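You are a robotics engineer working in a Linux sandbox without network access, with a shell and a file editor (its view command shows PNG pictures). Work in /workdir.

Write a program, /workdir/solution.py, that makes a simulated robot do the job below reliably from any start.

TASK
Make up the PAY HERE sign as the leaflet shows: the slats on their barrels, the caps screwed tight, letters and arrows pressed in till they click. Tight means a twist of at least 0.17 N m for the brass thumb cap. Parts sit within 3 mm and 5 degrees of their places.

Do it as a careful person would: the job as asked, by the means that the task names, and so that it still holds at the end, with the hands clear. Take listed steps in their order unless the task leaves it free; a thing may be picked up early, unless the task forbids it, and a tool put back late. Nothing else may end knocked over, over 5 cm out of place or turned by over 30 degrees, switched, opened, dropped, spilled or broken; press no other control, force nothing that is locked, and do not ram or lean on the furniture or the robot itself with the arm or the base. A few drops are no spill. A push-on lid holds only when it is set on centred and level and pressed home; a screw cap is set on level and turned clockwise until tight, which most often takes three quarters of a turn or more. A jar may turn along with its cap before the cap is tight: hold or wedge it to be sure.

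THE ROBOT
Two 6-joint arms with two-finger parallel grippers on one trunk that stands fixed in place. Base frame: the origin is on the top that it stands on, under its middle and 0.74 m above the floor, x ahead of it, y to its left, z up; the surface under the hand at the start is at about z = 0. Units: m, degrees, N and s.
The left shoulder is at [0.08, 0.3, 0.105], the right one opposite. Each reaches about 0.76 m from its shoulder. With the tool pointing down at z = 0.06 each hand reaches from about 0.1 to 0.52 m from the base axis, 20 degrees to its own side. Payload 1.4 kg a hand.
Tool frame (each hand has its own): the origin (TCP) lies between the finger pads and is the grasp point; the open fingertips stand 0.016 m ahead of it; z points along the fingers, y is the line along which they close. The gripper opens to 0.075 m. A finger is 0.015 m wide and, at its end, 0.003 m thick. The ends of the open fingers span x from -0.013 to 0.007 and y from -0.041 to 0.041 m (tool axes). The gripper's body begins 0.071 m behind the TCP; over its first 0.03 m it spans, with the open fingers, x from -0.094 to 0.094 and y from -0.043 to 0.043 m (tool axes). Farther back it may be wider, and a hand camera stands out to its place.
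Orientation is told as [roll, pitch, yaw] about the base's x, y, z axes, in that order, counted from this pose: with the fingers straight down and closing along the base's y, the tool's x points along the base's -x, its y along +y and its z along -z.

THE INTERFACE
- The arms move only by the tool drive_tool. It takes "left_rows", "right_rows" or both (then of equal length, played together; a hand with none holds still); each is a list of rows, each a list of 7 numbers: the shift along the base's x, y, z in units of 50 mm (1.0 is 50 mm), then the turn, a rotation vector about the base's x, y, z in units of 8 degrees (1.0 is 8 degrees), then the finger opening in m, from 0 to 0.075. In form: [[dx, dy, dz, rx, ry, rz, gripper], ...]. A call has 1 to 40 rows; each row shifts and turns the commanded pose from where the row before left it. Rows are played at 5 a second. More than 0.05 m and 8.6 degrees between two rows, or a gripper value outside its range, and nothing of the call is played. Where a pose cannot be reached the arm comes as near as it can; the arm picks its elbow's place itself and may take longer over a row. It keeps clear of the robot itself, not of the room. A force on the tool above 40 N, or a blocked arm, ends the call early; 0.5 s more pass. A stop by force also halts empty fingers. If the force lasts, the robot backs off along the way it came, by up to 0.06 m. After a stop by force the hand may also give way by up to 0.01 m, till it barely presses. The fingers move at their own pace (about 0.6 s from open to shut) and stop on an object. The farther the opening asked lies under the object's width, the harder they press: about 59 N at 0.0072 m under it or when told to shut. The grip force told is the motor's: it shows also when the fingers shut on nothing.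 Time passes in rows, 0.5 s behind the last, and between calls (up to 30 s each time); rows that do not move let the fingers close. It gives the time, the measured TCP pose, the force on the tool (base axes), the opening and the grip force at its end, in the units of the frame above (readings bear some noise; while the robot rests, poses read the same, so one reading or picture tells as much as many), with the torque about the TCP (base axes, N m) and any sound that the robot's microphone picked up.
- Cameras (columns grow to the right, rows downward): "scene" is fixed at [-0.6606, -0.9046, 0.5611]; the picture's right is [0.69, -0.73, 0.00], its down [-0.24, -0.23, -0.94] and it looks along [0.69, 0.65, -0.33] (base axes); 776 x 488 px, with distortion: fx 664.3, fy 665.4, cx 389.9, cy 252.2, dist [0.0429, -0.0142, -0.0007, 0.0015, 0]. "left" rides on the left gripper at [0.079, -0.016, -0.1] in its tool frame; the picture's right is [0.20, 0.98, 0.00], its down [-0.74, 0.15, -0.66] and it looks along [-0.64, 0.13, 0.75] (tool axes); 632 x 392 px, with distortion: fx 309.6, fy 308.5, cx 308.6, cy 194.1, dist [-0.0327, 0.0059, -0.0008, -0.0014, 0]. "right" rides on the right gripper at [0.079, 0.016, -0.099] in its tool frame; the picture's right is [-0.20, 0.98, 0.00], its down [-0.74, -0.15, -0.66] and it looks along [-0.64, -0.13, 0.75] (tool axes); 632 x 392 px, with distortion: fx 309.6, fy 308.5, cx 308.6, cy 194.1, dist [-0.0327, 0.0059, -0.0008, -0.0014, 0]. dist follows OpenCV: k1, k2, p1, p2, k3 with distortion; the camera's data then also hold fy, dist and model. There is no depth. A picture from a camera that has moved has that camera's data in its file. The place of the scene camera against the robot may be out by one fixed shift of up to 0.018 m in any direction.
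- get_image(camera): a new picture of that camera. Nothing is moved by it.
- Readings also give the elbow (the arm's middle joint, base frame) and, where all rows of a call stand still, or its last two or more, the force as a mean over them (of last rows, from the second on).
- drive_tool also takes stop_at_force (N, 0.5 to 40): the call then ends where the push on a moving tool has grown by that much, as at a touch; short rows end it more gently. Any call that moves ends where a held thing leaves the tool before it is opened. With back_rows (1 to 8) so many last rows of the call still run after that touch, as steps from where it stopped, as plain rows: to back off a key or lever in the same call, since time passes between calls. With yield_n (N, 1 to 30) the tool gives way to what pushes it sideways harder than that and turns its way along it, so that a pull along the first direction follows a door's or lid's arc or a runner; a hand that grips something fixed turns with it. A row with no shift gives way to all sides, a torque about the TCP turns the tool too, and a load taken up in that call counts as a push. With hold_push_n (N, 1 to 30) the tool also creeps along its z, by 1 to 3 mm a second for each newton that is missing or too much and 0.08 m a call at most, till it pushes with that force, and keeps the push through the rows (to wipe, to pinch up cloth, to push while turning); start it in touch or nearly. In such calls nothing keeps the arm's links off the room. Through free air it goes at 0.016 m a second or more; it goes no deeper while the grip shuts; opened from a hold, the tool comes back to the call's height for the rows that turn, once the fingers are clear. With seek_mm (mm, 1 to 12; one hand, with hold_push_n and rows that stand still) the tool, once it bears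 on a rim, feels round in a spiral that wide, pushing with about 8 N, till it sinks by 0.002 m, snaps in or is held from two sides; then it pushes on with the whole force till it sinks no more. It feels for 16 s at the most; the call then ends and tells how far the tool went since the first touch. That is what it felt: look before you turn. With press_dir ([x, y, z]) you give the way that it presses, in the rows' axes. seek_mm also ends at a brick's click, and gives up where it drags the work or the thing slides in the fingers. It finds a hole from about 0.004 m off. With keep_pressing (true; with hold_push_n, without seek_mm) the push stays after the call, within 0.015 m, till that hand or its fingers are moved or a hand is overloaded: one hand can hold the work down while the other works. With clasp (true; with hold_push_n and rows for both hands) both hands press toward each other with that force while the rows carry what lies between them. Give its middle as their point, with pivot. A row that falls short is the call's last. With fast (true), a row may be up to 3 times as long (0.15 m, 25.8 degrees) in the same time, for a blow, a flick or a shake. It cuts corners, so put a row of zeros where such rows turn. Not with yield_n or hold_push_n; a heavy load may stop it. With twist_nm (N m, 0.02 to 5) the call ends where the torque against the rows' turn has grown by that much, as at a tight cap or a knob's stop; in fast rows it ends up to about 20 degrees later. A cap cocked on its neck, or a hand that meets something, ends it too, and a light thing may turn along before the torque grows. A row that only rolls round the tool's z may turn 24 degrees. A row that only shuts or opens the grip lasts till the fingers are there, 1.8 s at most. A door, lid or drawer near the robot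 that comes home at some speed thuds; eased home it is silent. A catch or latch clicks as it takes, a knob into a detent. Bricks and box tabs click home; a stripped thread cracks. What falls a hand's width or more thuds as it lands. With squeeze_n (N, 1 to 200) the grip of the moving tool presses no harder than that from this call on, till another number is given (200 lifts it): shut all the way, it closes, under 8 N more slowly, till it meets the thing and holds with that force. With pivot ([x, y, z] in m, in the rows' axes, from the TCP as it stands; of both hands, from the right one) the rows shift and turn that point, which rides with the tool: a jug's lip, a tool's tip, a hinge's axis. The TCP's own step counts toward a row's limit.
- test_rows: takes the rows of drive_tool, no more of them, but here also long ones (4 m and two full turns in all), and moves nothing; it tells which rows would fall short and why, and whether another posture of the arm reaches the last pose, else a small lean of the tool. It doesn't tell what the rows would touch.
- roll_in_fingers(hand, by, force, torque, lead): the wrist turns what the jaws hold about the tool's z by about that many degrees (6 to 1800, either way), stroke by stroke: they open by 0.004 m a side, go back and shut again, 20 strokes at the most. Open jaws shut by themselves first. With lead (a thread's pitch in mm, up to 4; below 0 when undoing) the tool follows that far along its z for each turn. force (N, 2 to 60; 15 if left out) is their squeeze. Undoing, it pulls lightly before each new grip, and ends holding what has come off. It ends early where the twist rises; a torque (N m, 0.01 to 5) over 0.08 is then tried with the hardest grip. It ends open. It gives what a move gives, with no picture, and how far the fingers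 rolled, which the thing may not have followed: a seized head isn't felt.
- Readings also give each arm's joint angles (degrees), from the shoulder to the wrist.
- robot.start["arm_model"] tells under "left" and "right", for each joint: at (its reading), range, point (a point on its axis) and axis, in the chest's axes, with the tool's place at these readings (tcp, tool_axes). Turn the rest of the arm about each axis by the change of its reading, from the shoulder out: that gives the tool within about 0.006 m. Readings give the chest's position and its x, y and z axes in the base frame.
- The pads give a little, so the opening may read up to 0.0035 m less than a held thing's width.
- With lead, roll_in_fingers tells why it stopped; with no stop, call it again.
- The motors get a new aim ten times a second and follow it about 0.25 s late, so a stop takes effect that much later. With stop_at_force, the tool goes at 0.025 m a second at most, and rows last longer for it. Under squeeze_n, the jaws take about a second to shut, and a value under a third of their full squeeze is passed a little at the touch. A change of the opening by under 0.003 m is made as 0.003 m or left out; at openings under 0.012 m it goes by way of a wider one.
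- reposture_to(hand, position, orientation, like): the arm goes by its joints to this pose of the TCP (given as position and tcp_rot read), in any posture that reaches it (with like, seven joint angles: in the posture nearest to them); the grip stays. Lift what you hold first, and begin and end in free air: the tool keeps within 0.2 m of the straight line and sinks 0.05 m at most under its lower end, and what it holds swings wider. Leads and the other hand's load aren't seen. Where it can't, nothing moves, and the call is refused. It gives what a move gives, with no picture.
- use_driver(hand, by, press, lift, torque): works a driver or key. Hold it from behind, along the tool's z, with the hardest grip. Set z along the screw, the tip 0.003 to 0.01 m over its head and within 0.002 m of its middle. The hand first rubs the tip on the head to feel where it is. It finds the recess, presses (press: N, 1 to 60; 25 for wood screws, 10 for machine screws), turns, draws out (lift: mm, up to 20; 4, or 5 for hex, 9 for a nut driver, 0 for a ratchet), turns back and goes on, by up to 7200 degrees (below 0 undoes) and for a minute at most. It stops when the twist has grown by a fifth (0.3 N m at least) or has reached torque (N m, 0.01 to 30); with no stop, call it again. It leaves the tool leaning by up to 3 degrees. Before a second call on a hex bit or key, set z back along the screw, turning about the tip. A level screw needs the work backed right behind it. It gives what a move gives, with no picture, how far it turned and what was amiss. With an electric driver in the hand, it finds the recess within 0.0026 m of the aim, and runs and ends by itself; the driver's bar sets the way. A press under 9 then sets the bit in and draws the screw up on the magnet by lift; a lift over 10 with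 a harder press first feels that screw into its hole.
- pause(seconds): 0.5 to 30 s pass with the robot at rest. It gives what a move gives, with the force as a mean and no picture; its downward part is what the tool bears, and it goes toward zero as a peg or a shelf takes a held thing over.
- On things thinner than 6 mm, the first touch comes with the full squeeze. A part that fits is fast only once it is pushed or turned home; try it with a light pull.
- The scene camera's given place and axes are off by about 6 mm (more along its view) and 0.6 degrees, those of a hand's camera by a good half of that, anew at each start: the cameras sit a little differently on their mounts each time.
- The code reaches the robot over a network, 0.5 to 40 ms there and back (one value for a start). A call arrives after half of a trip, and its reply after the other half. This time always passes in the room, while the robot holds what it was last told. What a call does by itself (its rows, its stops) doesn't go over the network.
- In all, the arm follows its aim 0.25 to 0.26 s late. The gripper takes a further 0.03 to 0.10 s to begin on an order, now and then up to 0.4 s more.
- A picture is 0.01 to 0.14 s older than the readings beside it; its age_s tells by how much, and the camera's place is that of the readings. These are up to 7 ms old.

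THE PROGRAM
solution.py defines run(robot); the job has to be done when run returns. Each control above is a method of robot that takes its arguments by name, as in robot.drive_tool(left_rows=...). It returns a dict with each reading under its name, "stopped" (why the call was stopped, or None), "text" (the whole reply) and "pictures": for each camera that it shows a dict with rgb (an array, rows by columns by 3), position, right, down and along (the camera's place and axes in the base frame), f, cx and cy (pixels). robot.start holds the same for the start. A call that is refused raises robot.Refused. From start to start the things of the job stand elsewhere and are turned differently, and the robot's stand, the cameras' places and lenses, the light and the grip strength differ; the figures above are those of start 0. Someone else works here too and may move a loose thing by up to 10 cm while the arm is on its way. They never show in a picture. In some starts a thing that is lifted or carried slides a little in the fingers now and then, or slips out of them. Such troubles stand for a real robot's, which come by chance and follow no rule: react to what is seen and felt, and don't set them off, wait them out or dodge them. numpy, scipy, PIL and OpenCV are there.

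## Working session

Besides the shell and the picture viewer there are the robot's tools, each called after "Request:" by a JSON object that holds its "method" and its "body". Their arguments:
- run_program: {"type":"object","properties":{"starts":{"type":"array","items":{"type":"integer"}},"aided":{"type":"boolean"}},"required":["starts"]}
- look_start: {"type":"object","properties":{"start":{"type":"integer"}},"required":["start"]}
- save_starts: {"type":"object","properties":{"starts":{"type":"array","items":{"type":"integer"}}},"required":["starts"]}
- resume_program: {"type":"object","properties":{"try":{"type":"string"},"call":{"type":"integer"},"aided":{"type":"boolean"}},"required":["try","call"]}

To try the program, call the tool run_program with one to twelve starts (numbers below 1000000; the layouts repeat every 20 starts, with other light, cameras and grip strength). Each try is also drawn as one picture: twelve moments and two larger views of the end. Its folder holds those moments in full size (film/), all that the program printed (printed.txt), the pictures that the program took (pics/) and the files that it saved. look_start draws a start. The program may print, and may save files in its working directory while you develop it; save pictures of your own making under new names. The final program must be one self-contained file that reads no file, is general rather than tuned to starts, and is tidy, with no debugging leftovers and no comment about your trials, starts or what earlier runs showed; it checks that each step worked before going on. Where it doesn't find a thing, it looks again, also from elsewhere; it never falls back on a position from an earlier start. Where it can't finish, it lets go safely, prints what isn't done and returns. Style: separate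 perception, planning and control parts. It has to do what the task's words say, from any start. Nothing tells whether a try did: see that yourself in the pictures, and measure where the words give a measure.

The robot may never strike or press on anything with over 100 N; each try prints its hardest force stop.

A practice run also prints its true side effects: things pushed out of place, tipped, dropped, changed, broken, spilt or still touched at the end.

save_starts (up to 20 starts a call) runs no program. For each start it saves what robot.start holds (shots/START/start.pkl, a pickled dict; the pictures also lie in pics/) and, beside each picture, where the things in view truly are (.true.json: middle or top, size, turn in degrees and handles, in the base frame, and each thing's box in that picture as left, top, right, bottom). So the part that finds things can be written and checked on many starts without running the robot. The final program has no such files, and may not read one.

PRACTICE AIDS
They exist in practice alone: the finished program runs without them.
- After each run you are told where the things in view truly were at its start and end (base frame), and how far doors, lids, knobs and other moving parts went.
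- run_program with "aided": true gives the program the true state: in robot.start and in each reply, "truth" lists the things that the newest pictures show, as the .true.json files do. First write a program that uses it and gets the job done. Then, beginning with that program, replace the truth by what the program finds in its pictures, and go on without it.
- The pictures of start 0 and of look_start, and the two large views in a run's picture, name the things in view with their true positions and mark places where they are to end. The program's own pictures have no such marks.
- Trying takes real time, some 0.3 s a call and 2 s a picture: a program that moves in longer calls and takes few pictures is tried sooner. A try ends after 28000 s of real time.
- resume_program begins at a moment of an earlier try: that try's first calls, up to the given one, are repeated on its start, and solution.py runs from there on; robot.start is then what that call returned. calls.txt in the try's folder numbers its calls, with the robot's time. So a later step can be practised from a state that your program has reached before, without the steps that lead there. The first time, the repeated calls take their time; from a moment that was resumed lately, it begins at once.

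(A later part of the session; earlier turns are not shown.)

```bash
cd /workdir && cat src/60_planning.py dev/exp3.py dev/tail_log.py dev/tail_rec.py dev/rec.py build.py mk.py
```

```text
# =====================================================================
# Planning: grasps, places to set a part down, and ways through the air
# =====================================================================

# Where a part can be pinched: x, y (mm), the direction away from the camera (degrees), width (mm), cost.
PINCHES = {
    "E": [(-1, 0, 0, 44, 0), (-1, 0, 180, 44, 0), (-1.5, 0, 90, 25.8, 0.5), (-1.5, 0, -90, 25.8, 0.5)],
    "H": [(0, 0, 90, 32.6, 0), (0, 0, -90, 32.6, 0), (11, 0, 0, 44, 0.5), (-11, 0, 180, 44, 0.5)],
    "P": [(-9, 0, 0, 44, 0), (-9, 0, 180, 44, 0), (0, 8, 90, 32, 0.7), (0, 8, -90, 32, 0.7)],
    "R": [(-10, 0, 0, 44, 0), (-10, 0, 180, 44, 0), (-0.7, 8.5, 90, 32.2, 0.7), (-0.7, 8.5, -90, 32.2, 0.7)],
    "A": [(6.5, 0, 0, 44, 0), (-6.5, 0, 180, 44, 0)],
    "Y": [(0, -12, -90, 10.3, 0.5), (6, 0, 0, 44, 0), (-6, 0, 180, 44, 0)],
    "arrow": [(0, 9, 90, 12.4, 0), (0, 0, 0, 44, 1), (0, 0, 180, 44, 1)],
    "barrel": [(0, 0, heading, 20, 0) for heading in range(0, 360, 15)],
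    "cap": [(0, 0, heading, 25, 0) for heading in range(0, 360, 15)],
    **{slat: [(0, 0, 0, 56, 0), (0, 0, 180, 56, 0)] for slat in SLATS},
}
# Pinches that are good enough to fetch a part, but not to fit it.
ROUGH_PINCHES = {
    "A": [(1.6 * s, -16.6, heading * s, 36.7, 1) for s in (-1, 1) for heading in (73, -107)],
    "Y": [(0, -17, 90, 10.3, 1)],
    "arrow": [(0, 15, -90, 12.4, 1)] + [(7 * s, -9.8, heading * s, 26.3, 1) for s in (-1, 1) for heading in (130, -50)],
}
PINCH_DEPTH = {"barrel": 0.013, "cap": 0.0105}
LEAD_IN = {"barrel": STUD_LENGTH, "cap": STUD_LENGTH - SLAT_TOP, **dict.fromkeys(SLATS, STUD_LENGTH - BARREL_HEIGHT),
           **dict.fromkeys(LETTERS, PEG_LENGTH)}   # from the first touch to the seat
LIFT = 0.022
REGRASP_COST = 9.0
PARKED = np.array([55, -5, 115, 75, 0, 0]) * DEG
SURVEY = np.array([(swing, 6, 99, 81, -40, -75) for swing in (65, 35, 5, -20, -45)] + [(-40, 0, 100, 78, 0, 0)]
                  + [(swing, 4, 101, 81, 40, 85) for swing in (-70, -45, -20, 5, 30, 58)]) * DEG


def mirrored(hand, q):
    return q * (SIDE[hand], 1, 1, 1, SIDE[hand], SIDE[hand])


@dataclass(eq=False)
class Grasp:
    offset: np.ndarray   # the tool in the part's axes
    width: float
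    opening: float
    tilt: float          # about the line along which the fingers close
    cost: float
    square: bool = True  # whether the pads lie flat on the part


@dataclass(eq=False)
class Carry:
    """One trip of a part, to its slot or to a place from where it is easier to take."""
    cost: float
    hand: str
    grasp: Grasp
    goal: np.ndarray
    final: bool


def pinch_grasp(kind, pinch, tilt, lean=0, askew=0, square=True):
    """The grasp with the tool tilted in its fingers' plane, leaning across it and turned askew; None if too shallow."""
    x, y, heading, width, cost = pinch
    cost += abs(tilt) / 8 + (tilt / 20) ** 2 + abs(lean) / 5 + (lean / 12) ** 2 + abs(askew) / 8
    tilt, lean, askew, width = tilt * DEG, lean * DEG, askew * DEG, width * MM
    opening = min(MAX_OPENING, round(width + (0.012 if lean else 0.014) + 0.012 * abs(askew), 3))
    slope = width / 2 * abs(np.tan(lean))
    depth = min(PINCH_DEPTH.get(kind, 0.009) + slope, HEIGHT[kind] - 0.001 - (opening / 2 + 0.002) * abs(np.sin(lean)))
    depth -= 0.005 * abs(np.sin(tilt))
    if depth + 0.004 * abs(np.sin(tilt)) - slope < 0.003:
        return None
    tip = pose(rz(heading * DEG + askew) @ rx(lean) @ ry(-tilt) @ DOWN, (x * MM, y * MM, -depth))
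    return Grasp(tip @ pose(None, (0, 0, -FINGERTIP)), width, opening, tilt, cost, square and not (lean or askew))


@functools.lru_cache(maxsize=None)
def grasps(kind):
    return [pinch_grasp(kind, pinch, tilt) for pinch in PINCHES[kind] for tilt in (0, 10, 20, 30, 38, -12, -24)]


@functools.lru_cache(maxsize=None)
def rough_grasps(kind):
    pinches = [(pinch, True) for pinch in PINCHES[kind]] + [(pinch, False) for pinch in ROUGH_PINCHES.get(kind, ())]
    ways = list(itertools.product((0, 10, 20, 30, 38, -12, -24, -32, -39), (0,) if kind in SLATS else range(-35, 36, 7),
                                  (0, -14, 14) if kind in LETTERS else (0,)))
    return list(filter(None, (pinch_grasp(kind, pinch, *way, square) for pinch, square in pinches for way in ways)))


@functools.lru_cache(maxsize=None)
def gripper_points(hand, opening):
    """Points on the outside of the gripper, its camera and the wrist, in the tool's axes."""
    edges = [FINGER_OUTER, FINGER_FRONT, np.vstack([FINGER_BACK, (-0.094, 0.01, -0.071)]),
             np.array([(-5.6, 2, 15.8), (-28, 6, -13), (-50, 18, -52)]) * MM]
    line = np.vstack([np.linspace(a, b, 5)[:-1] for edge in edges for a, b in zip(edge, edge[1:])])
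    cube = np.array(list(itertools.product((-1, 1), repeat=3)))
    body = [(x, y, z) for x in (-0.094, -0.045, 0.012) for y in (-0.05, 0, 0.05) for z in (-0.071, -0.11)]
    wrist = [(x, y, z) for x in (-0.085, -0.005) for y in (-0.04, 0.04) for z in (-0.16, -0.22)]
    return np.vstack([finger_points(line, -1, opening), finger_points(line, 1, opening), body, wrist,
                      CAMERA_MOUNT[hand][:3, 3] + (0.006, 0, -0.006) + 0.02 * cube])


def skin(kind):
    """Points all over a part's underside."""
    outline = footprint(kind)
    if kind in SLATS:
        outline = np.array([(x, y) for x in np.linspace(-0.15, 0.15, 21) for y in (-0.028, 0, 0.028)])
    return at_height(np.vstack([outline, (0, 0)]), -HEIGHT[kind])


class Obstacles:
    """The bench's height map, grown by a few margins."""
    CORE, TIGHT, NEAR, WIDE = -0.002, 0.002, 0.006, 0.014

    def __init__(self, heights):
        self.grown = {margin: (cv2.dilate if margin > 0 else cv2.erode)(heights, disc(2 * abs(margin) / FINE.pace + 1.5))
                      for margin in (self.CORE, self.TIGHT, self.NEAR, self.WIDE)}

    def room(self, points, margin):
        """The least height of a cloud of points, or of each of many, over the grown map."""
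        return np.min(points[..., 2] - FINE.value(self.grown[margin], points), axis=-1)

    def crowding(self, points):
        core, tight = (np.clip(-self.room(points, margin), 0, 0.02) for margin in (self.CORE, self.TIGHT))
        return ((core > 0) * 12 + core * 1500 + (tight > 0) * 7 + tight * 300
                + (self.room(points, self.NEAR) < -0.001) * 2.0 + (self.room(points, self.WIDE) < -0.001) * 0.7)


class Planner:
    def __init__(self, world):
        self.world, self.estimator = world, world.estimator
        self.failures = []   # tool poses that did not work, with their hands

    def slack(self, hand, T):
        """How far the joints stay from their limits at these tool poses; negative if out of reach."""
        q = self.estimator.joints(hand, T)
        return np.nan_to_num(np.minimum(q - JOINT_LOW, JOINT_HIGH - q).min(axis=-1), nan=-1.0)

    def visit_cost(self, hand, poses, options, obstacles, rise=LIFT):
        """For each of a part's poses and each grasp, the cost of bringing the tool there from above."""
        tools = poses[:, None] @ np.array([grasp.offset for grasp in options])
        slack = np.minimum(self.slack(hand, tools), self.slack(hand, raised(tools, rise)))
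        cost = np.where(slack > 1.5 * DEG, 2 * np.exp(-slack / (5 * DEG)), np.inf)
        openings = np.array([grasp.opening for grasp in options])
        for opening in np.unique(openings):
            chosen = np.isfinite(cost) & (openings == opening)
            if chosen.any():
                low = tools[chosen]
                room = np.minimum(*(body_room(hand, self.estimator.joints(hand, T), opening) for T in (low, raised(low, rise))))
                cost[chosen] += np.where(room > -0.004, 6 * np.exp(-np.maximum(room, -0.004) / 0.005), np.inf)
                cost[chosen] += obstacles.crowding(apply(low, gripper_points(hand, opening)))
        for failed in (T for other, T in self.failures if other == hand):
            alike = np.einsum("...ij,ij", tools[..., :3, :3], failed[:3, :3]) > 1 + 2 * np.cos(22 * DEG)
            cost += 7 * (alike & (norm(tools[..., :3, 3] - failed[:3, 3]) < 0.02))
        return cost

    def taking_cost(self, hand, poses, options, obstacles):
        return self.visit_cost(hand, poses, options, obstacles) + [grasp.cost for grasp in options]

    def fitting_cost(self, hand, slot, obstacles):
        """The poses in which a part fills its slot, and for each of them and each grasp the cost of fitting it."""
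        turns = np.arange(0, 360, 15) if slot.kind in BRASS else (0, 180) if slot.kind == "H" else (0,)
        seats = self.world.place_of(slot) @ pose(rz(np.array(turns) * DEG))
        cost = self.visit_cost(hand, seats, grasps(slot.kind), obstacles, LEAD_IN[slot.kind] + 0.008)
        tilts = np.abs([grasp.tilt for grasp in grasps(slot.kind)])
        return seats, cost + np.where(tilts > (0 if slot.kind == "cap" else 21 * DEG), np.inf, tilts / (4 * DEG))

    def resting_places(self, kind, obstacles):
        """The poses in which a part can be set down on a free, level top between the arms."""
        poses = []
        for x, y in itertools.product(np.arange(0.09, 0.47, 0.02), np.arange(-0.44, 0.45, 0.02)):
            floor = self.world.floor(x, y)[0]
            if kind in SLATS or (floor == 0 and abs(y) < 0.3 or abs(floor - PLATE_SIZE[2]) < 0.002) and (
                    obstacles.room(at_height(circle(0.018 if kind in BRASS else 0.028, 12, (x, y)), floor),
                                   obstacles.NEAR) > -0.002
                    and obstacles.room(np.array([[x, y, floor]]), obstacles.WIDE) > -0.002):
                poses += [flat(x, y, floor + HEIGHT[kind], yaw * DEG) for yaw in range(0, 360, 15 if kind in SLATS else 30)]
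        poses = np.array(poses).reshape(-1, 4, 4)
        if kind in SLATS:
            underside = apply(poses, skin(kind))
            level = np.abs(FINE.value(obstacles.grown[obstacles.TIGHT], underside) - underside[..., 2]) < 0.002
            poses = poses[(obstacles.room(underside, obstacles.NEAR) > -0.002) & level[:, 15:48].all(axis=1)]
        return poses

    def direct_carry(self, part, slot, obstacles):
        options, plans = grasps(part.kind), []
        for hand in HANDS:
            seats, cost = self.fitting_cost(hand, slot, obstacles)
            cost = cost + self.taking_cost(hand, part.pose[None], options, obstacles)
            seat, k = np.unravel_index(np.argmin(cost), cost.shape)
            plans.append(Carry(cost[seat, k], hand, options[k], seats[seat], True))
        return min(plans, key=lambda plan: plan.cost)

    def onward_cost(self, places, slot, obstacles):
        """For each place, what it costs to take the part from there to its slot."""
        same = 12 if slot.kind in BRASS else 1   # a round part's turn makes no difference
        costs = [self.taking_cost(hand, places[::same], grasps(slot.kind), obstacles)
                 + self.fitting_cost(hand, slot, obstacles)[1].min(axis=0) for hand in HANDS]
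        distance = norm(places[:, :2, 3] - self.world.place_of(slot)[:2, 3])
        return np.minimum(np.repeat(np.min(costs, axis=(0, 2)), same), 30 + 50 * distance)

    def staged_carry(self, part, slot, obstacles):
        """The best trip to a resting place on the way to the slot."""
        places = self.resting_places(part.kind, obstacles)
        plans = [Carry(np.inf, None, None, None, False)]
        if not len(places):
            return plans[0]
        onward = self.onward_cost(places, slot, obstacles) + REGRASP_COST + 2 * norm(places[:, :2, 3] - part.pose[:2, 3])
        for hand in HANDS:
            taking = self.taking_cost(hand, part.pose[None], rough_grasps(part.kind), obstacles)[0]
            best = [k for k in np.argsort(taking)[:10] if np.isfinite(taking[k])]
            if best:
                options = [rough_grasps(part.kind)[k] for k in best]
                cost = taking[best] + self.visit_cost(hand, places, options, obstacles) + onward[:, None]
                place, k = np.unravel_index(np.argmin(cost), cost.shape)
                plans.append(Carry(cost[place, k], hand, options[k], places[place], False))
        return min(plans, key=lambda plan: plan.cost)

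    def next_carry(self, slots):
        """The easiest trip of any part toward any of these slots, as part, slot and carry; None without a part."""
        plans = []
        for part in self.world.stock({slot.kind for slot in slots}):
            obstacles = Obstacles(self.world.heights(without=part))
            for slot in slots:
                if slot.kind == part.kind:
                    carry = self.direct_carry(part, slot, obstacles)
                    plans.append((carry.cost + 2 * gap(part.pose, carry.goal), part, slot, carry))
        if plans and min(plan[0] for plan in plans) > REGRASP_COST:
            for part, slot in {part: slot for _, part, slot, _ in plans}.items():
                carry = self.staged_carry(part, slot, Obstacles(self.world.heights(without=part)))
                plans.append((carry.cost, part, slot, carry))
        return min(plans, key=lambda plan: plan[0])[1:] if plans else None

    def reachable_above(self, hand, T, rise, opening):
        """A pose over T, drawn back toward the arm's base as far as the joints ask."""
        inward = (BASE[hand] - T[:3, 3]) * (1, 1, 0)
        inward /= norm(inward)
        obstacles = Obstacles(self.world.heights())
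        for lean, back in itertools.product(np.arange(0, 31, 3) * DEG, (0, 0.3, 0.6, -0.4)):
            above = pose(turn(np.cross((0, 0, 1), inward) * lean) @ T[:3, :3], T[:3, 3] + rise * (inward * back + (0, 0, 1)))
            if (self.slack(hand, above) > 1.5 * DEG and body_room(hand, self.estimator.joints(hand, above), opening) > 0.003
                    and obstacles.room(apply(above, gripper_points(hand, opening)), obstacles.NEAR) > 0.005):
                return above
        return raised(T, LIFT)

    def route(self, hand, start, goal, opening, load=()):
        """Joint readings to pass through, so that the hand and the points of its load stay clear on the way."""
        obstacles = Obstacles(self.world.heights())
        points = np.vstack([gripper_points(hand, round(opening, 2)), *load])

        def drawn_in(q, share, swung):
            return q + share * (np.r_[q[0] * (1 - swung), np.array([-8, 108, 80]) * DEG, q[4:]] - q)

        @functools.lru_cache(maxsize=None)
        def room(a, b):
            q = np.linspace(a, b, int(np.abs(np.subtract(a, b)).max() / (2 * DEG)) + 2)
            reached = apply(self.estimator.tool(hand, q, 0), points)
            return np.stack([obstacles.room(reached, obstacles.WIDE), obstacles.room(reached, obstacles.TIGHT),
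                             body_room(hand, q, opening, load)], axis=-1)

        ends = [(0, 0)] + [(share, 0) for share in (0.15, 0.3, 0.5, 0.75, 1)] + [(0.3, 0.6), (0.6, 0.6), (1, 0.6)]
        best = (-np.inf, [goal])
        for up, down in sorted(itertools.product(ends, ends), key=lambda pair: np.sum(pair)):
            way = list(dict.fromkeys(map(tuple, (start, drawn_in(start, *up), drawn_in(goal, *down), goal))))
            if len(way) < 2:
                break
            rooms = np.concatenate([room(a, b) for a, b in zip(way, way[1:])])
            growth = np.array([0.003, 0.003, 0.001]) * (np.arange(len(rooms))[:, None] - 1)
            wanted = np.minimum((0.016, 0.016, 0.012), np.minimum(rooms[0] + growth, rooms[-1] + growth[::-1]))
            spare = np.sum(np.clip((rooms - wanted).min(axis=0), -0.05, 0) * (0.2, 1, 1))
            if spare > best[0] + 0.0005:
                best = (spare, [np.array(q) for q in way[1:]])
            if spare >= 0:
                break
        log('route', hand, 'spare', best[0] * 1000) if -1 < best[0] < 0 else None  #D
        return best[1]


import traceback,os,pickle
def fetch(W,kind):
    w=W.world; best=None
    for slot in [s for s in w.slots if s.kind==kind]:
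        for part in ([Part(kind,w.estimator.poses[kind])] if kind in SLATS else [p for p in w.loose if p.kind==kind]):
            if min(norm(part.pose[:2,3]-BASE[h][:2]) for h in HANDS)<0.15: continue
            plan=W.planner.transfer(part,slot)
            if plan[4] and (best is None or plan[0]<best[0][0]): best=(plan,part,slot)
    if best is None: return None
    (cost,hand,grasp,goal,final),part,slot=best
    log('PLAN',kind,hand,cost,'tilt',grasp.tilt/DEG,'width',grasp.width*1000)
    if cost>11: return None
    hold=W.take(W.arms[hand],part,grasp); rel=inv(w.place_of(slot))@goal; seat=lambda:w.place_of(slot)@rel
    W.travel(hold.arm,hold.tool_for(raised(seat(),LEAD_IN[kind]+0.012)),hold); W.aim(hold,seat,LEAD_IN[kind]+0.004)
    return hold,seat,slot
def capture(W,kinds):
    for kind in kinds:
        got=fetch(W,kind)
        if got: break
    hold,seat,slot=got; arm=hold.arm; lead=LEAD_IN[kind]; rng=np.random.default_rng(0)
    err=lambda:mm(difference(raised(seat(),lead),hold.pose))
    for n in range(36):
        r=(0,1,2,3)[n%4]*MM; a=rng.uniform(0,7); off=flat(r*np.cos(a),r*np.sin(a),0)
        up=hold.tool_for(raised(seat()@off,lead+0.003)); arm.go(up); arm.settle(up,0.0006,2); W.feel(hold,W.look(arm,hold)); e0=err()
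        low=hold.tool_for(raised(seat()@off,lead-0.005)); arm.go(low,pace=0.002,hold=2); e1=err(); f1=arm.force; m='-'; e2=f2=None; t0=0;t=0
        if e1[2]>-2.2:
            m='ABC'[(n//4)%3]; t0=arm.drive([],hold=1)['t']
            ring=[moved(arm.read,(R*np.cos(k*np.pi/4),R*np.sin(k*np.pi/4),0)) for R in (0.0025,0.005) for k in range(9)]+[arm.read]
            if m=='A': rr=arm.drive(ring,hold=1)
            if m=='B': rr=arm.press(3,seek_mm=9)
            if m=='C': rr=arm.drive(ring,hold=1,hold_push_n=1.5,press_dir=[0,0,-1])
            e2=err(); f2=arm.force; t=rr['t']
        log('TRIAL',kind,r*1000,'aim',e0,'down',e1,f1,m,e2,f2,round(t-t0), 'SNAP' if m!='-' and 'snap' in rr['text'] else '')
        if m!='-' and 'snap' in rr['text']: return
        arm.go(raised(arm.pose,0.008-err()[2]*MM),pace=0.004)
def strokes(W):
    hold,seat,slot=fetch(W,'cap'); arm=hold.arm; err=lambda:mm(difference(seat(),hold.pose))
    r=arm.press(4,seek_mm=8); log('set',err(),said(r)); T0=hold.tool_for(raised(seat(),0.004))
    at=lambda a,z:raised(pose(None,seat()[:3,3])@pose(rz(a))@pose(None,-seat()[:3,3])@T0,z)
    A=np.arange(-360,361,4)*DEG; ok=np.array([W.planner.slack(arm.hand,at(a,0))>6*DEG for a in A]); i=j=len(A)//2
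    while ok[i-1]: i-=1
    while ok[j+1]: j+=1
    lo,hi=A[i],A[j]; log('range',lo/DEG,hi/DEG); now=0; z=0; total=0
    for n in range(14):
        arm.grip(0.04); arm.go(*[at(a,z) for a in np.linspace(now,hi,5)[1:]]); arm.settle(at(hi,z)); view=W.look(arm)
        T,fit=measure(view,'cap',raised(seat(),z+0.004),view.cover(grow=2),0.002,sigma=spread(0.5,4,2,5)); log('cap at',quality(fit),mm(difference(seat(),T)))
        arm.grip(0); m0=arm.moment
        r=arm.go(*[at(a,z-0.001) for a in np.linspace(hi,lo,5)[1:]],twist_nm=0.2,hold=2); now=hi+wrap(yaw_of(arm.pose@inv(at(hi,0)))+2.5)-2.5; total+=hi-now
        log('stroke',n,round((hi-now)/DEG),round(total/DEG),err(),'F',arm.force,'M',m0*100,arm.moment*100,'t',r['t'],said(r)); z-=0.0007
        if r['stopped']:
            for k in range(14):
                r=arm.drive([pose(rz(-3*DEG)@arm.read[:3,:3],arm.read[:3,3])],hold=3); log('  more',k,round(yaw_of(arm.read)/DEG,1),'F',arm.force,'M',arm.moment*100,said(r))
                if 'heard' in r['text'] or abs(arm.moment[2])>0.9: break
            break
    arm.grip(0.04); arm.go(raised(arm.pose,0.03))
def reach(W,robot):
    arm=W.arms['left']; arm.swing(np.array([0,-5,115,75,0,0])*DEG,opening=0.05); rng=np.random.default_rng(0); out=[]
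    for n in range(700):
        if n%2: r=rng.uniform(0.04,0.19); a=rng.uniform(-100,100)*DEG; p=BASE['left']+(r*np.cos(a),r*np.sin(a),0)
        else: p=np.array([rng.uniform(0.0,0.2),rng.uniform(-0.2,0.22),0])
        p[2]=rng.uniform(0.015,0.09); T=pose(rz(rng.uniform(0,7))@ry(rng.choice([0,0,0,-10,-20,-30,12,24])*DEG)@DOWN,p); q=inverse('left',T)
        if not np.all((q>JOINT_LOW+.01)&(q<JOINT_HIGH-.01)): continue
        via=np.r_[np.clip(q[0],-1.1,1.1),arm.q[1:4],0,q[5]]
        Q=list(np.linspace(arm.q,via,9)[1:])+list(np.linspace(via,q,13)[1:]); rows=[]; last=arm.read
        for x in Q:
            X=forward('left',x); rows.append([*map(float,(X[:3,3]-last[:3,3])/.05),*map(float,turn_vector(X[:3,:3]@last[:3,:3].T)/(8*DEG)),0.05]); last=X
        try: r=robot.test_rows(left_rows=rows); out.append((Q,r['text']))
        except robot.Refused as e: out.append((Q,'REFUSED '+str(e)))
        pickle.dump(out,open('reach.pkl','wb'))
def run(robot):
    robot=begin(robot); W=Worker(robot); n=int(os.getcwd().split('start')[-1])
    try:
        if n==8: return reach(W,robot._robot)
        W.survey()
        if n in(9,12): return strokes(W)
        capture(W,{3:'PRH',5:'ERP',7:['arrow','H','R'],1:['barrel'],2:['cap'],4:'YAR',6:['oak','walnut']}[n])
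    except Exception: log(traceback.format_exc())

np.set_printoptions(precision=1, suppress=True, linewidth=200)
_LOG = {'file': None, 'robot': None}
def said(r):
    keep=[l for l in r['text'].splitlines() if not l.startswith(('t:','left','right','chest'))]
    return ' | '.join(keep)+(' STOP '+str(r['stopped']) if r['stopped'] else '')
def log(*a):
    r = _LOG['robot']
    print(f'c{getattr(r, "_count", 0)}', *[f'{x:.2f}' if isinstance(x, float) else x for x in a], file=_LOG['file'], flush=True)
def mm(T):
    if T is None: return None
    v = difference(np.eye(4), T) if np.ndim(T) == 2 else np.asarray(T)
    return np.r_[v[:3] * 1000, v[3:] / DEG]
def log_fit(view, kind, X):
    if _LOG.get('fits'):
        import pickle
        pickle.dump((getattr(_LOG['robot'], '_count', 0), kind, X), _LOG['fits']); _LOG['fits'].flush()
def begin(robot):
    robot = _Recorder(robot); _LOG.update(file=open('log.txt', 'w'), robot=robot, fits=open('fits.pkl', 'wb')); cv2.setNumThreads(1)
    return robot
def checkpoint(worker, name):
    import pickle
    pickle.dump((worker.world, {h: (a.lag, a.q, a.asked_opening) for h, a in worker.arms.items()}), open(f'cp_{name}.pkl', 'wb')); log('CHECKPOINT', name)

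import pickle as _pickle
class _Recorder:
    def __init__(self, robot):
        self._robot, self.start, self.Refused = robot, robot.start, robot.Refused
        self._file = open('rec.pkl', 'wb'); self._count = 0
        self._save('start', {}, robot.start)
    def _save(self, name, kwargs, reply):
        slim = dict(reply)
        slim['pictures'] = {c: {**{k: v for k, v in p.items() if k != 'rgb'},
                                'png': cv2.imencode('.png', np.ascontiguousarray(p['rgb']), [cv2.IMWRITE_PNG_COMPRESSION, 1])[1]}
                            for c, p in (reply.get('pictures') or {}).items()}
        _pickle.dump((name, kwargs, slim), self._file); self._file.flush()
    def __getattr__(self, name):
        def call(**kwargs):
            reply = getattr(self._robot, name)(**kwargs)
            self._count += 1
            self._save(name, kwargs, reply)
            return reply
        return call
import pickle,cv2,glob,numpy as np
def path(run):
    return sorted(glob.glob(f'/workdir/runs/{run}'))[-1] if '*' in run else f'/workdir/runs/{run}'
def records(run,pictures=True):
    f=open(path(run)+'/rec.pkl','rb')
    while True:
        try: name,kw,reply=pickle.load(f)
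        except Exception: return
        if pictures:
            for p in reply['pictures'].values(): p['rgb']=cv2.imdecode(p['png'],1)
        yield name,kw,reply
class Done(BaseException): pass
class Replay:
    class Refused(Exception): pass
    def __init__(s,run):
        s.it=records(run); s.start=next(s.it)[2]; s._count=0
    def __getattr__(s,name):
        def call(**k):
            try: n,kw,r=next(s.it)
            except StopIteration: raise Done('end of record')
            s._count+=1
            if n!=name or k.get('camera')!=kw.get('camera'): raise Done(f'call {s._count}: {name} but recorded {n}')
            return r
        return call
import glob,sys,re
src=''.join(open(f).read() for f in sorted(glob.glob('/workdir/src/[0-9]*.py')))
open('/workdir/dev/sol.py','w').write(src+open('/workdir/dev/tail_rec.py').read()+open('/workdir/dev/tail_log.py').read())
if len(sys.argv)>1 and sys.argv[1]=='final':
    open('/workdir/solution.py','w').write(''.join(l for l in src.splitlines(True) if not l.rstrip().endswith('#D')).rstrip()+'\n')
"""mk.py exp.py : solution.py = import of the built sources (frozen copy) + experiment"""
import sys,subprocess
subprocess.run(['python3','/workdir/build.py'])
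open('/workdir/solution.py','w').write("import sys\nsys.path.insert(0,'/workdir/dev')\nfrom sol import *\nimport sol\n"+open(sys.argv[1]).read())
```

```bash
cd /workdir; cat dev/showc.py dev/util.py dev/t6.py dev/t18.py dev/t7.py; ls runs | tail -40; cat runs/010_start9/log.txt | tail -70
```

```text
"""showc.py cols scale crop run:call run:call ... -> tmp/a.png ; crop=1 shows the finger region only; fits of that call are overlaid when crop<0"""
import sys,cv2,numpy as np,pickle
sys.path.insert(0,'/workdir')
from tools_montage import montage
from rec import *
from sol import *
cols,scale,crop=int(sys.argv[1]),float(sys.argv[2]),int(sys.argv[3]); want={}
items=[]
for a in sys.argv[4:]:
    run,cs=a.split(':')
    for c in cs.split(','): items.append((run,int(c)))
got={}
for run in {r for r,_ in items}:
    cs={c for r,c in items if r==run}
    for i,(n,k,r) in enumerate(records(run,False)):
        if i in cs:
            if n!='get_image': print('no picture',run,i); continue
            got[run,i]=(k['camera'],r['pictures'][k['camera']])
def fits(run,c):
    f=open(path(run)+'/fits.pkl','rb')
    while True:
        try: x=pickle.load(f)
        except Exception: return
        if x[0]==c: yield x[1:]
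ims=[];labels=[]
for it in items:
    if it not in got: continue
    h,p=got[it]; p['rgb']=cv2.imdecode(p['png'],1); im=cv2.resize(p['rgb'][...,::-1],None,fx=scale,fy=scale,interpolation=cv2.INTER_CUBIC)
    if crop<0:
        v=View(h,p,0.02)
        for kind,X in fits(*it):
            for u in v.project(apply(X,model_edges(kind,inv(X)[:3,3]).points)):
                if np.all(np.abs(u)<2000): cv2.circle(im,tuple(np.round((u+.5)*scale-.5).astype(int)),0 if scale<2.5 else 1,(255,0,255),-1)
    if abs(crop)==1: im=im[int(90*scale):int(250*scale),int(215*scale):int(405*scale)]
    ims.append(np.ascontiguousarray(im[::-1,::-1])); labels.append(f'{it[0][-2:]} c{it[1]}')
montage(ims,cols,'/workdir/tmp/a.png',labels=labels,scale=1)
import sys,json; sys.path.insert(0,'/workdir')
from sol import *
from rec import *
from tools_montage import montage
np.set_printoptions(precision=2,suppress=True,linewidth=220)
def load_views(run):
    est=Estimator(); out=[]; R=None
    class Rb: pass
    for i,(n,k,r) in enumerate(records(run)):
        if n=='start':
            rb=Rb(); rb.start=r; arms={h:Arm(rb,h,est) for h in HANDS}
        elif 'left_position' in r:
            for h in HANDS:
                if h+'_rows' in k or k.get('hand')==h: arms[h].note(r)
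        if n=='get_image' and k['camera'] in HANDS:
            a=arms[k['camera']]; v=View(a.hand,r['pictures'][a.hand],a.opening,a.lag); a.q=v.q; v.call=i; out.append(v)
    return out
def overlay(view,items,scale=2,mask=None):
    im=cv2.resize(view.rgb[...,::-1].copy(),None,fx=scale,fy=scale,interpolation=cv2.INTER_CUBIC)
    for kind,X,*c in items:
        e=model_edges(kind,inv(X)[:3,3]) if kind else finger_edges(inv(X)[:3,3],view.opening)
        for p in view.project(apply(X,e.points)):
            if abs(p).max()<2000: cv2.circle(im,tuple(np.round(((p+0.5)*scale-0.5)*16).astype(int)),12,c[0] if c else (255,0,255),-1,cv2.LINE_AA,4)
    return im[::-1,::-1].copy()
def truth(start):
    out=[]
    for f in glob.glob(f'/workdir/shots/{start%20}/pics/*.true.json'):
        for t in json.load(open(f))['things']:
            if not any(np.allclose(t['centre'],o['centre'],atol=0.002) for o in out): out.append(t)
    return out
def cal_views(s):
    import pickle
    V=load_views(f'007_start{s}')
    for v,(c,m,w) in zip(V,pickle.load(open(f'/workdir/tmp/cams{s}.pkl','rb'))): v.camera,v.mount,v.white=c,m,w
    return V,pickle.load(open(f'/workdir/tmp/obs{s}.pkl','rb'))[2]
NAMES={'brass barrel':'barrel','brass thumb cap':'cap','red arrow':'arrow','oak slat':'oak','walnut slat':'walnut'}
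def kind_of(n): return NAMES.get(n,n[0].upper() if 'shaped' in n else n)
def gauge(w,s):
    T={kind_of(t['name']):t for t in truth(s)}; a=np.array([complex(*w.estimator.poses[k][:2,3]) for k in SLATS]); b=np.array([complex(*T[k]['centre'][:2]) for k in SLATS])
    f=(b[1]-b[0])/(a[1]-a[0]); f/=abs(f); o=b.mean()-f*a.mean(); return flat(o.real,o.imag,0,np.angle(f))
from t18 import *
STAGES=[(0,4),(4,6),(6,10),(10,15),(15,19)]
def ang(g): 
    R=g.offset[:3,:3]; return f't{g.tilt/DEG:.0f}l{np.arcsin(R[2,1])/DEG:.0f}'+('' if g.square else '~')
for s in eval(sys.argv[1]):
    w=load(s); P=Planner(w); t=time.time(); line=f'{s}:'
    for a,b in STAGES:
        for n in range(12):
            slots=[x for x in w.slots[a:b] if not x.done]
            if not slots: break
            plan=P.next_carry(slots)
            if plan is None: line+=' MISSING'; break
            part,slot,c=plan
            if c.cost>6: line+=f' | {part.kind}({part.pose[0,3]:.2f},{part.pose[1,3]:.2f}) {c.cost:.0f}'+(f'{c.hand[0]} {ang(c.grasp)}' if c.hand else '')+('' if c.final or not c.hand else f'>({c.goal[0,3]:.2f},{c.goal[1,3]:.2f})')
            if not np.isfinite(c.cost): c.final=True; c.goal=w.place_of(slot)
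            part.pose=c.goal
            if slot.kind in SLATS: w.estimator.poses[slot.kind]=c.goal
            if c.final:
                slot.done=True
                if part in w.loose: w.loose.remove(part)
    print(line,f'{time.time()-t:.0f}s',flush=True)
from util import *
import pickle,time
def load(s):
    w=pickle.load(open(f'../tmp/w{s}.pkl','rb')); return w
if __name__=='__main__':
  for s in eval(sys.argv[1]):
    w=load(s); P=Planner(w); line=f'{s}:'
    for part in w.loose+[Part(k,w.estimator.poses[k]) for k in SLATS]:
        ob=Obstacles(w.heights(without=part)); G=grasps(part.kind); best=(np.inf,)
        for h in HANDS:
            c=P.visit_cost(h,part.kind,part.pose[None],ob,0.022)[0]+[g.cost for g in G]
            for k in np.nonzero(np.isfinite(c))[0]:
                r=body_room(h,w.estimator.joints(h,part.pose@G[k].offset),G[k].opening)
                t=c[k]+(np.inf if r<-0.004 else 6*np.exp(-r/0.005))
                if t<best[0]: best=(t,h[0],round(G[k].tilt/DEG),round(r*1000),round(c[k]-G[k].cost))
        if best[0]>8: line+=f' {part.kind}({part.pose[0,3]:.2f},{part.pose[1,3]:.2f}) {best[0]:.0f} {best[1:]};'
    print(line,flush=True)
import sys,numpy as np
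from rec import *
np.set_printoptions(precision=1,suppress=True,linewidth=200)
a,b=int(sys.argv[2]),int(sys.argv[3]); cmd={}; last={}
for i,(n,k,r) in enumerate(records(sys.argv[1],False)):
    if 'left_position' not in r: continue
    for h in('left','right'):
        p=np.array(r[h+'_position'])*1000
        if h not in cmd: cmd[h]=p.copy(); last[h]=p
        if h+'_rows' in k or k.get('hand')==h:
            rows=np.array(k.get(h+'_rows',np.zeros((1,7)))); d=rows[:,:3].sum(0)*50; cmd[h]+=d
            if a<=i<=b: print(i,h[0],len(rows),'t',round(r['t'],1),'cmd',d,'got',p-last[h],'off',p-cmd[h],'F',np.array(r[h+'_ft_force']),'q',np.array(r[h+'_joint angles']),{x:y for x,y in k.items() if 'rows' not in x},r['stopped'] or '')
        last[h]=p
005_start3
005_start8
005_start9
006_start8
007_start0
007_start1
007_start2
007_start3
007_start4
007_start5
007_start6
007_start7
007_start8
007_start9
008_start3
008_start5
009_start1
009_start3
009_start5
009_start7
010_start1
010_start2
010_start3
010_start4
010_start5
010_start6
010_start7
010_start8
010_start9
011_start10
011_start11
011_start12
011_start13
011_start14
011_start15
011_start16
011_start17
011_start18
011_start19
sol_009.py
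c54   track oak (1.0, 0.2, 39) sur 8
c54 relocate cap q 0.86 (0.89, 1.0, 9) [ -0.2  -1.1   0.   -0.4   0.6 -13. ]
c56   track plate (0.8, 0.36, 52) sur 13
c56   track oak (1.0, 0.14, 27) sur 2
c56 relocate cap q 0.81 (0.85, 1.0, 4) [ -0.5   0.3  -0.1   0.    0.4 -12.2]
c60 at grasp [-0.3 -0.7 -2.8  0.4 -0.1 -0.1] F [-0.9  0.4  0.9]
c62 gripped 23.60 of 25.00 49.80 [ 0.2  0.2  0.1  0.  -0.1 -0.1] F [-0.2  0.3  0.5]
c64   track plate (0.72, 0.37, 48) sur 5
c64   track oak (1.0, 0.14, 27) sur 3
c64 feel cap (1.0, 0.53, 13) [ 0.2  0.2  0.9  0.4 -0.8  0. ] w 23.60
c66   track plate (0.77, 0.41, 56) sur 32
c66   track oak (1.0, 0.48, 76) sur 46
c66 feel cap (1.0, 0.55, 15) [-0.1 -0.   0.2 -0.1  0.1  0. ] w 23.60
c66 aim [ 2.8  1.6 15.8 -0.6 -0.3 -0.2] lag 1.00 lost set()
c70   track plate (0.66, 0.33, 39) sur 13
c70   track plate (0.67, 0.32, 38) sur 460
c70   track oak (1.0, 0.48, 77) sur 1
c70 feel cap (1.0, 0.55, 12) [ 0.   0.  -0.1 -0.3  0.2 -0. ] w 23.60
c70 aim [-0.5 -0.3 -1.8 -0.1  0.1  0.2] lag -0.35 lost {'plate'}
c71 set [-0.9 -1.9  2.6  2.6  2.  -0.3] the left tool went since the first touch: [-0.0003, 0.0001, -0.003]
c71 range -52.00 188.00
c77   track plate (0.6, 0.26, 25) sur 5
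c77   track plate (0.71, 0.26, 30) sur 47
c77   track oak (0.93, 0.65, 117) sur 139
c77 cap at 0.80 [ 0.8 -2.1  5.6  1.7 -0.  -6.6]
c80 stroke 0 240 240 [ -0.1   1.1   3.4   0.1   0.3 -52. ] F [ 1.5 -0.4  0.5] M [ 0.  5. -2.] [ 5.  3. -1.] t 152.40 
c85   track plate (0.68, 0.26, 28) sur 12
c85   track plate (0.68, 0.26, 28) sur 13
c85   track oak (1.0, 0.66, 127) sur 5
c85 cap at 0.82 [ 0.9 -1.9  4.5  0.2  0.4 -5.3]
c88 stroke 1 240 480 [ -1.2   1.5   2.7  -0.4   0.4 -52. ] F [ 2.6 -0.6  1.3] M [-2.  3. -1.] [16. 25.  8.] t 175.70 
c95   track plate (0.61, 0.26, 25) sur 27
c95   track plate (0.66, 0.26, 27) sur 39
c95   track oak (1.0, 0.66, 128) sur 5
c95 cap at 0.86 [ 0.1 -2.   3.2  1.3 -0.3 -5.6]
c98 stroke 2 240 720 [ -3.    1.9   1.8  -0.7   0.2 -51.8] F [0.5 0.  0.1] M [-1.  3.  0.] [ 2. -3.  0.] t 200.20 
c105   track plate (0.59, 0.26, 24) sur 10
c105   track plate (0.64, 0.26, 27) sur 111
c105   track oak (1.0, 0.65, 125) sur 10
c105 cap at 0.80 [-0.2 -0.9  2.5  0.9 -0.  -6. ]
c108 stroke 3 240 960 [ -0.2   2.3   0.9  -0.4   0.1 -52. ] F [ 2.   0.3 -0.1] M [-6. -1.  5.] [ 7. 14.  1.] t 224.70 
c115   track plate (0.6, 0.25, 24) sur 13
c115   track plate (0.65, 0.27, 28) sur 145
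c115   track oak (1.0, 0.65, 126) sur 1
c115 cap at 0.83 [-0.4 -0.7  1.7  1.3 -0.2 -5.1]
c118 stroke 4 240 1199 [ -1.6   1.8  -0.1  -0.    0.6 -51.6] F [ 0.4 -0.3 -0.7] M [-1.  2.  3.] [-2. -8.  5.] t 249.80 
c125   track plate (0.63, 0.26, 26) sur 13
c125   track plate (0.62, 0.26, 26) sur 164
c125   track oak (1.0, 0.66, 128) sur 3
c125 cap at 0.86 [-0.1 -0.7  1.1  1.8 -0.2 -5.6]
c128 stroke 5 239 1438 [ -0.9   2.1   0.3  -0.    0.7 -50.9] F [ 2.3 -0.1  1. ] M [-6.  6. -1.] [ 2. 12. 24.] t 274.40 
c133   track plate (0.6, 0.25, 24) sur 10
c133   track plate (0.63, 0.27, 27) sur 233
c133   track oak (1.0, 0.64, 124) sur 2
c133 cap at 0.78 [-0.4 -0.3  0.1 -0.1 -0.3 -3.3]
c135 stroke 6 6 1444 [   0.3   -0.2   -0.6   -0.3   -0.2 -177.8] F [1.7 0.5 0.9] M [-6.  9.  1.] [-7. 14. -9.] t 288.00 stopped in row 3 (left hand): the torque grew by the amount asked; the commanded pose is now the measured one STOP stopped in row 3 (left hand): the torque grew by the amount asked; the commanded pose is now the measured one
c136   more 0 -169.60 F [ 0.3 -1.  -0.1] M [ 8. -4. 17.] 
c137   more 1 -172.60 F [-0.9 -0.9 -0.4] M [ 1.  8. 21.] 
c138   more 2 -172.10 F [ 0.  -0.1  0.2] M [-3. 12. 33.] 
c139   more 3 179.10 F [-1.7 -1.  -0.2] M [ 5. -6. 54.] 
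c140   more 4 178.60 F [-2.  -0.4  0.3] M [ 0. -5. 41.] 
c141   more 5 178.90 F [-0.9 -0.5 -0.3] M [ 4. -3. 36.] 
c142   more 6 176.20 F [ 0.2  0.1 -0.3] M [ 0. -9. 34.] 
c143   more 7 -170.50 F [-1.3 -0.1 -0.1] M [ -3. -11.  38.] 
c144   more 8 156.40 F [-1.2  0.2 -0.4] M [-1. -2. 40.] 
c145   more 9 -175.80 F [ 0.5  0.2 -0.2] M [-1. 13. 43.] 
c146   more 10 158.80 F [-0.8  0.5  0.1] M [ 0. 16. 43.] 
c147   more 11 -171.90 F [-0.2  0.2  0.8] M [-4. 10. 34.] 
c148   more 12 174.10 F [-0.1  0.4  0. ] M [-2. -9. 29.] 
c149   more 13 -176.30 F [-1.2  0.2 -0.8] M [-2.  2. 20.] 
```

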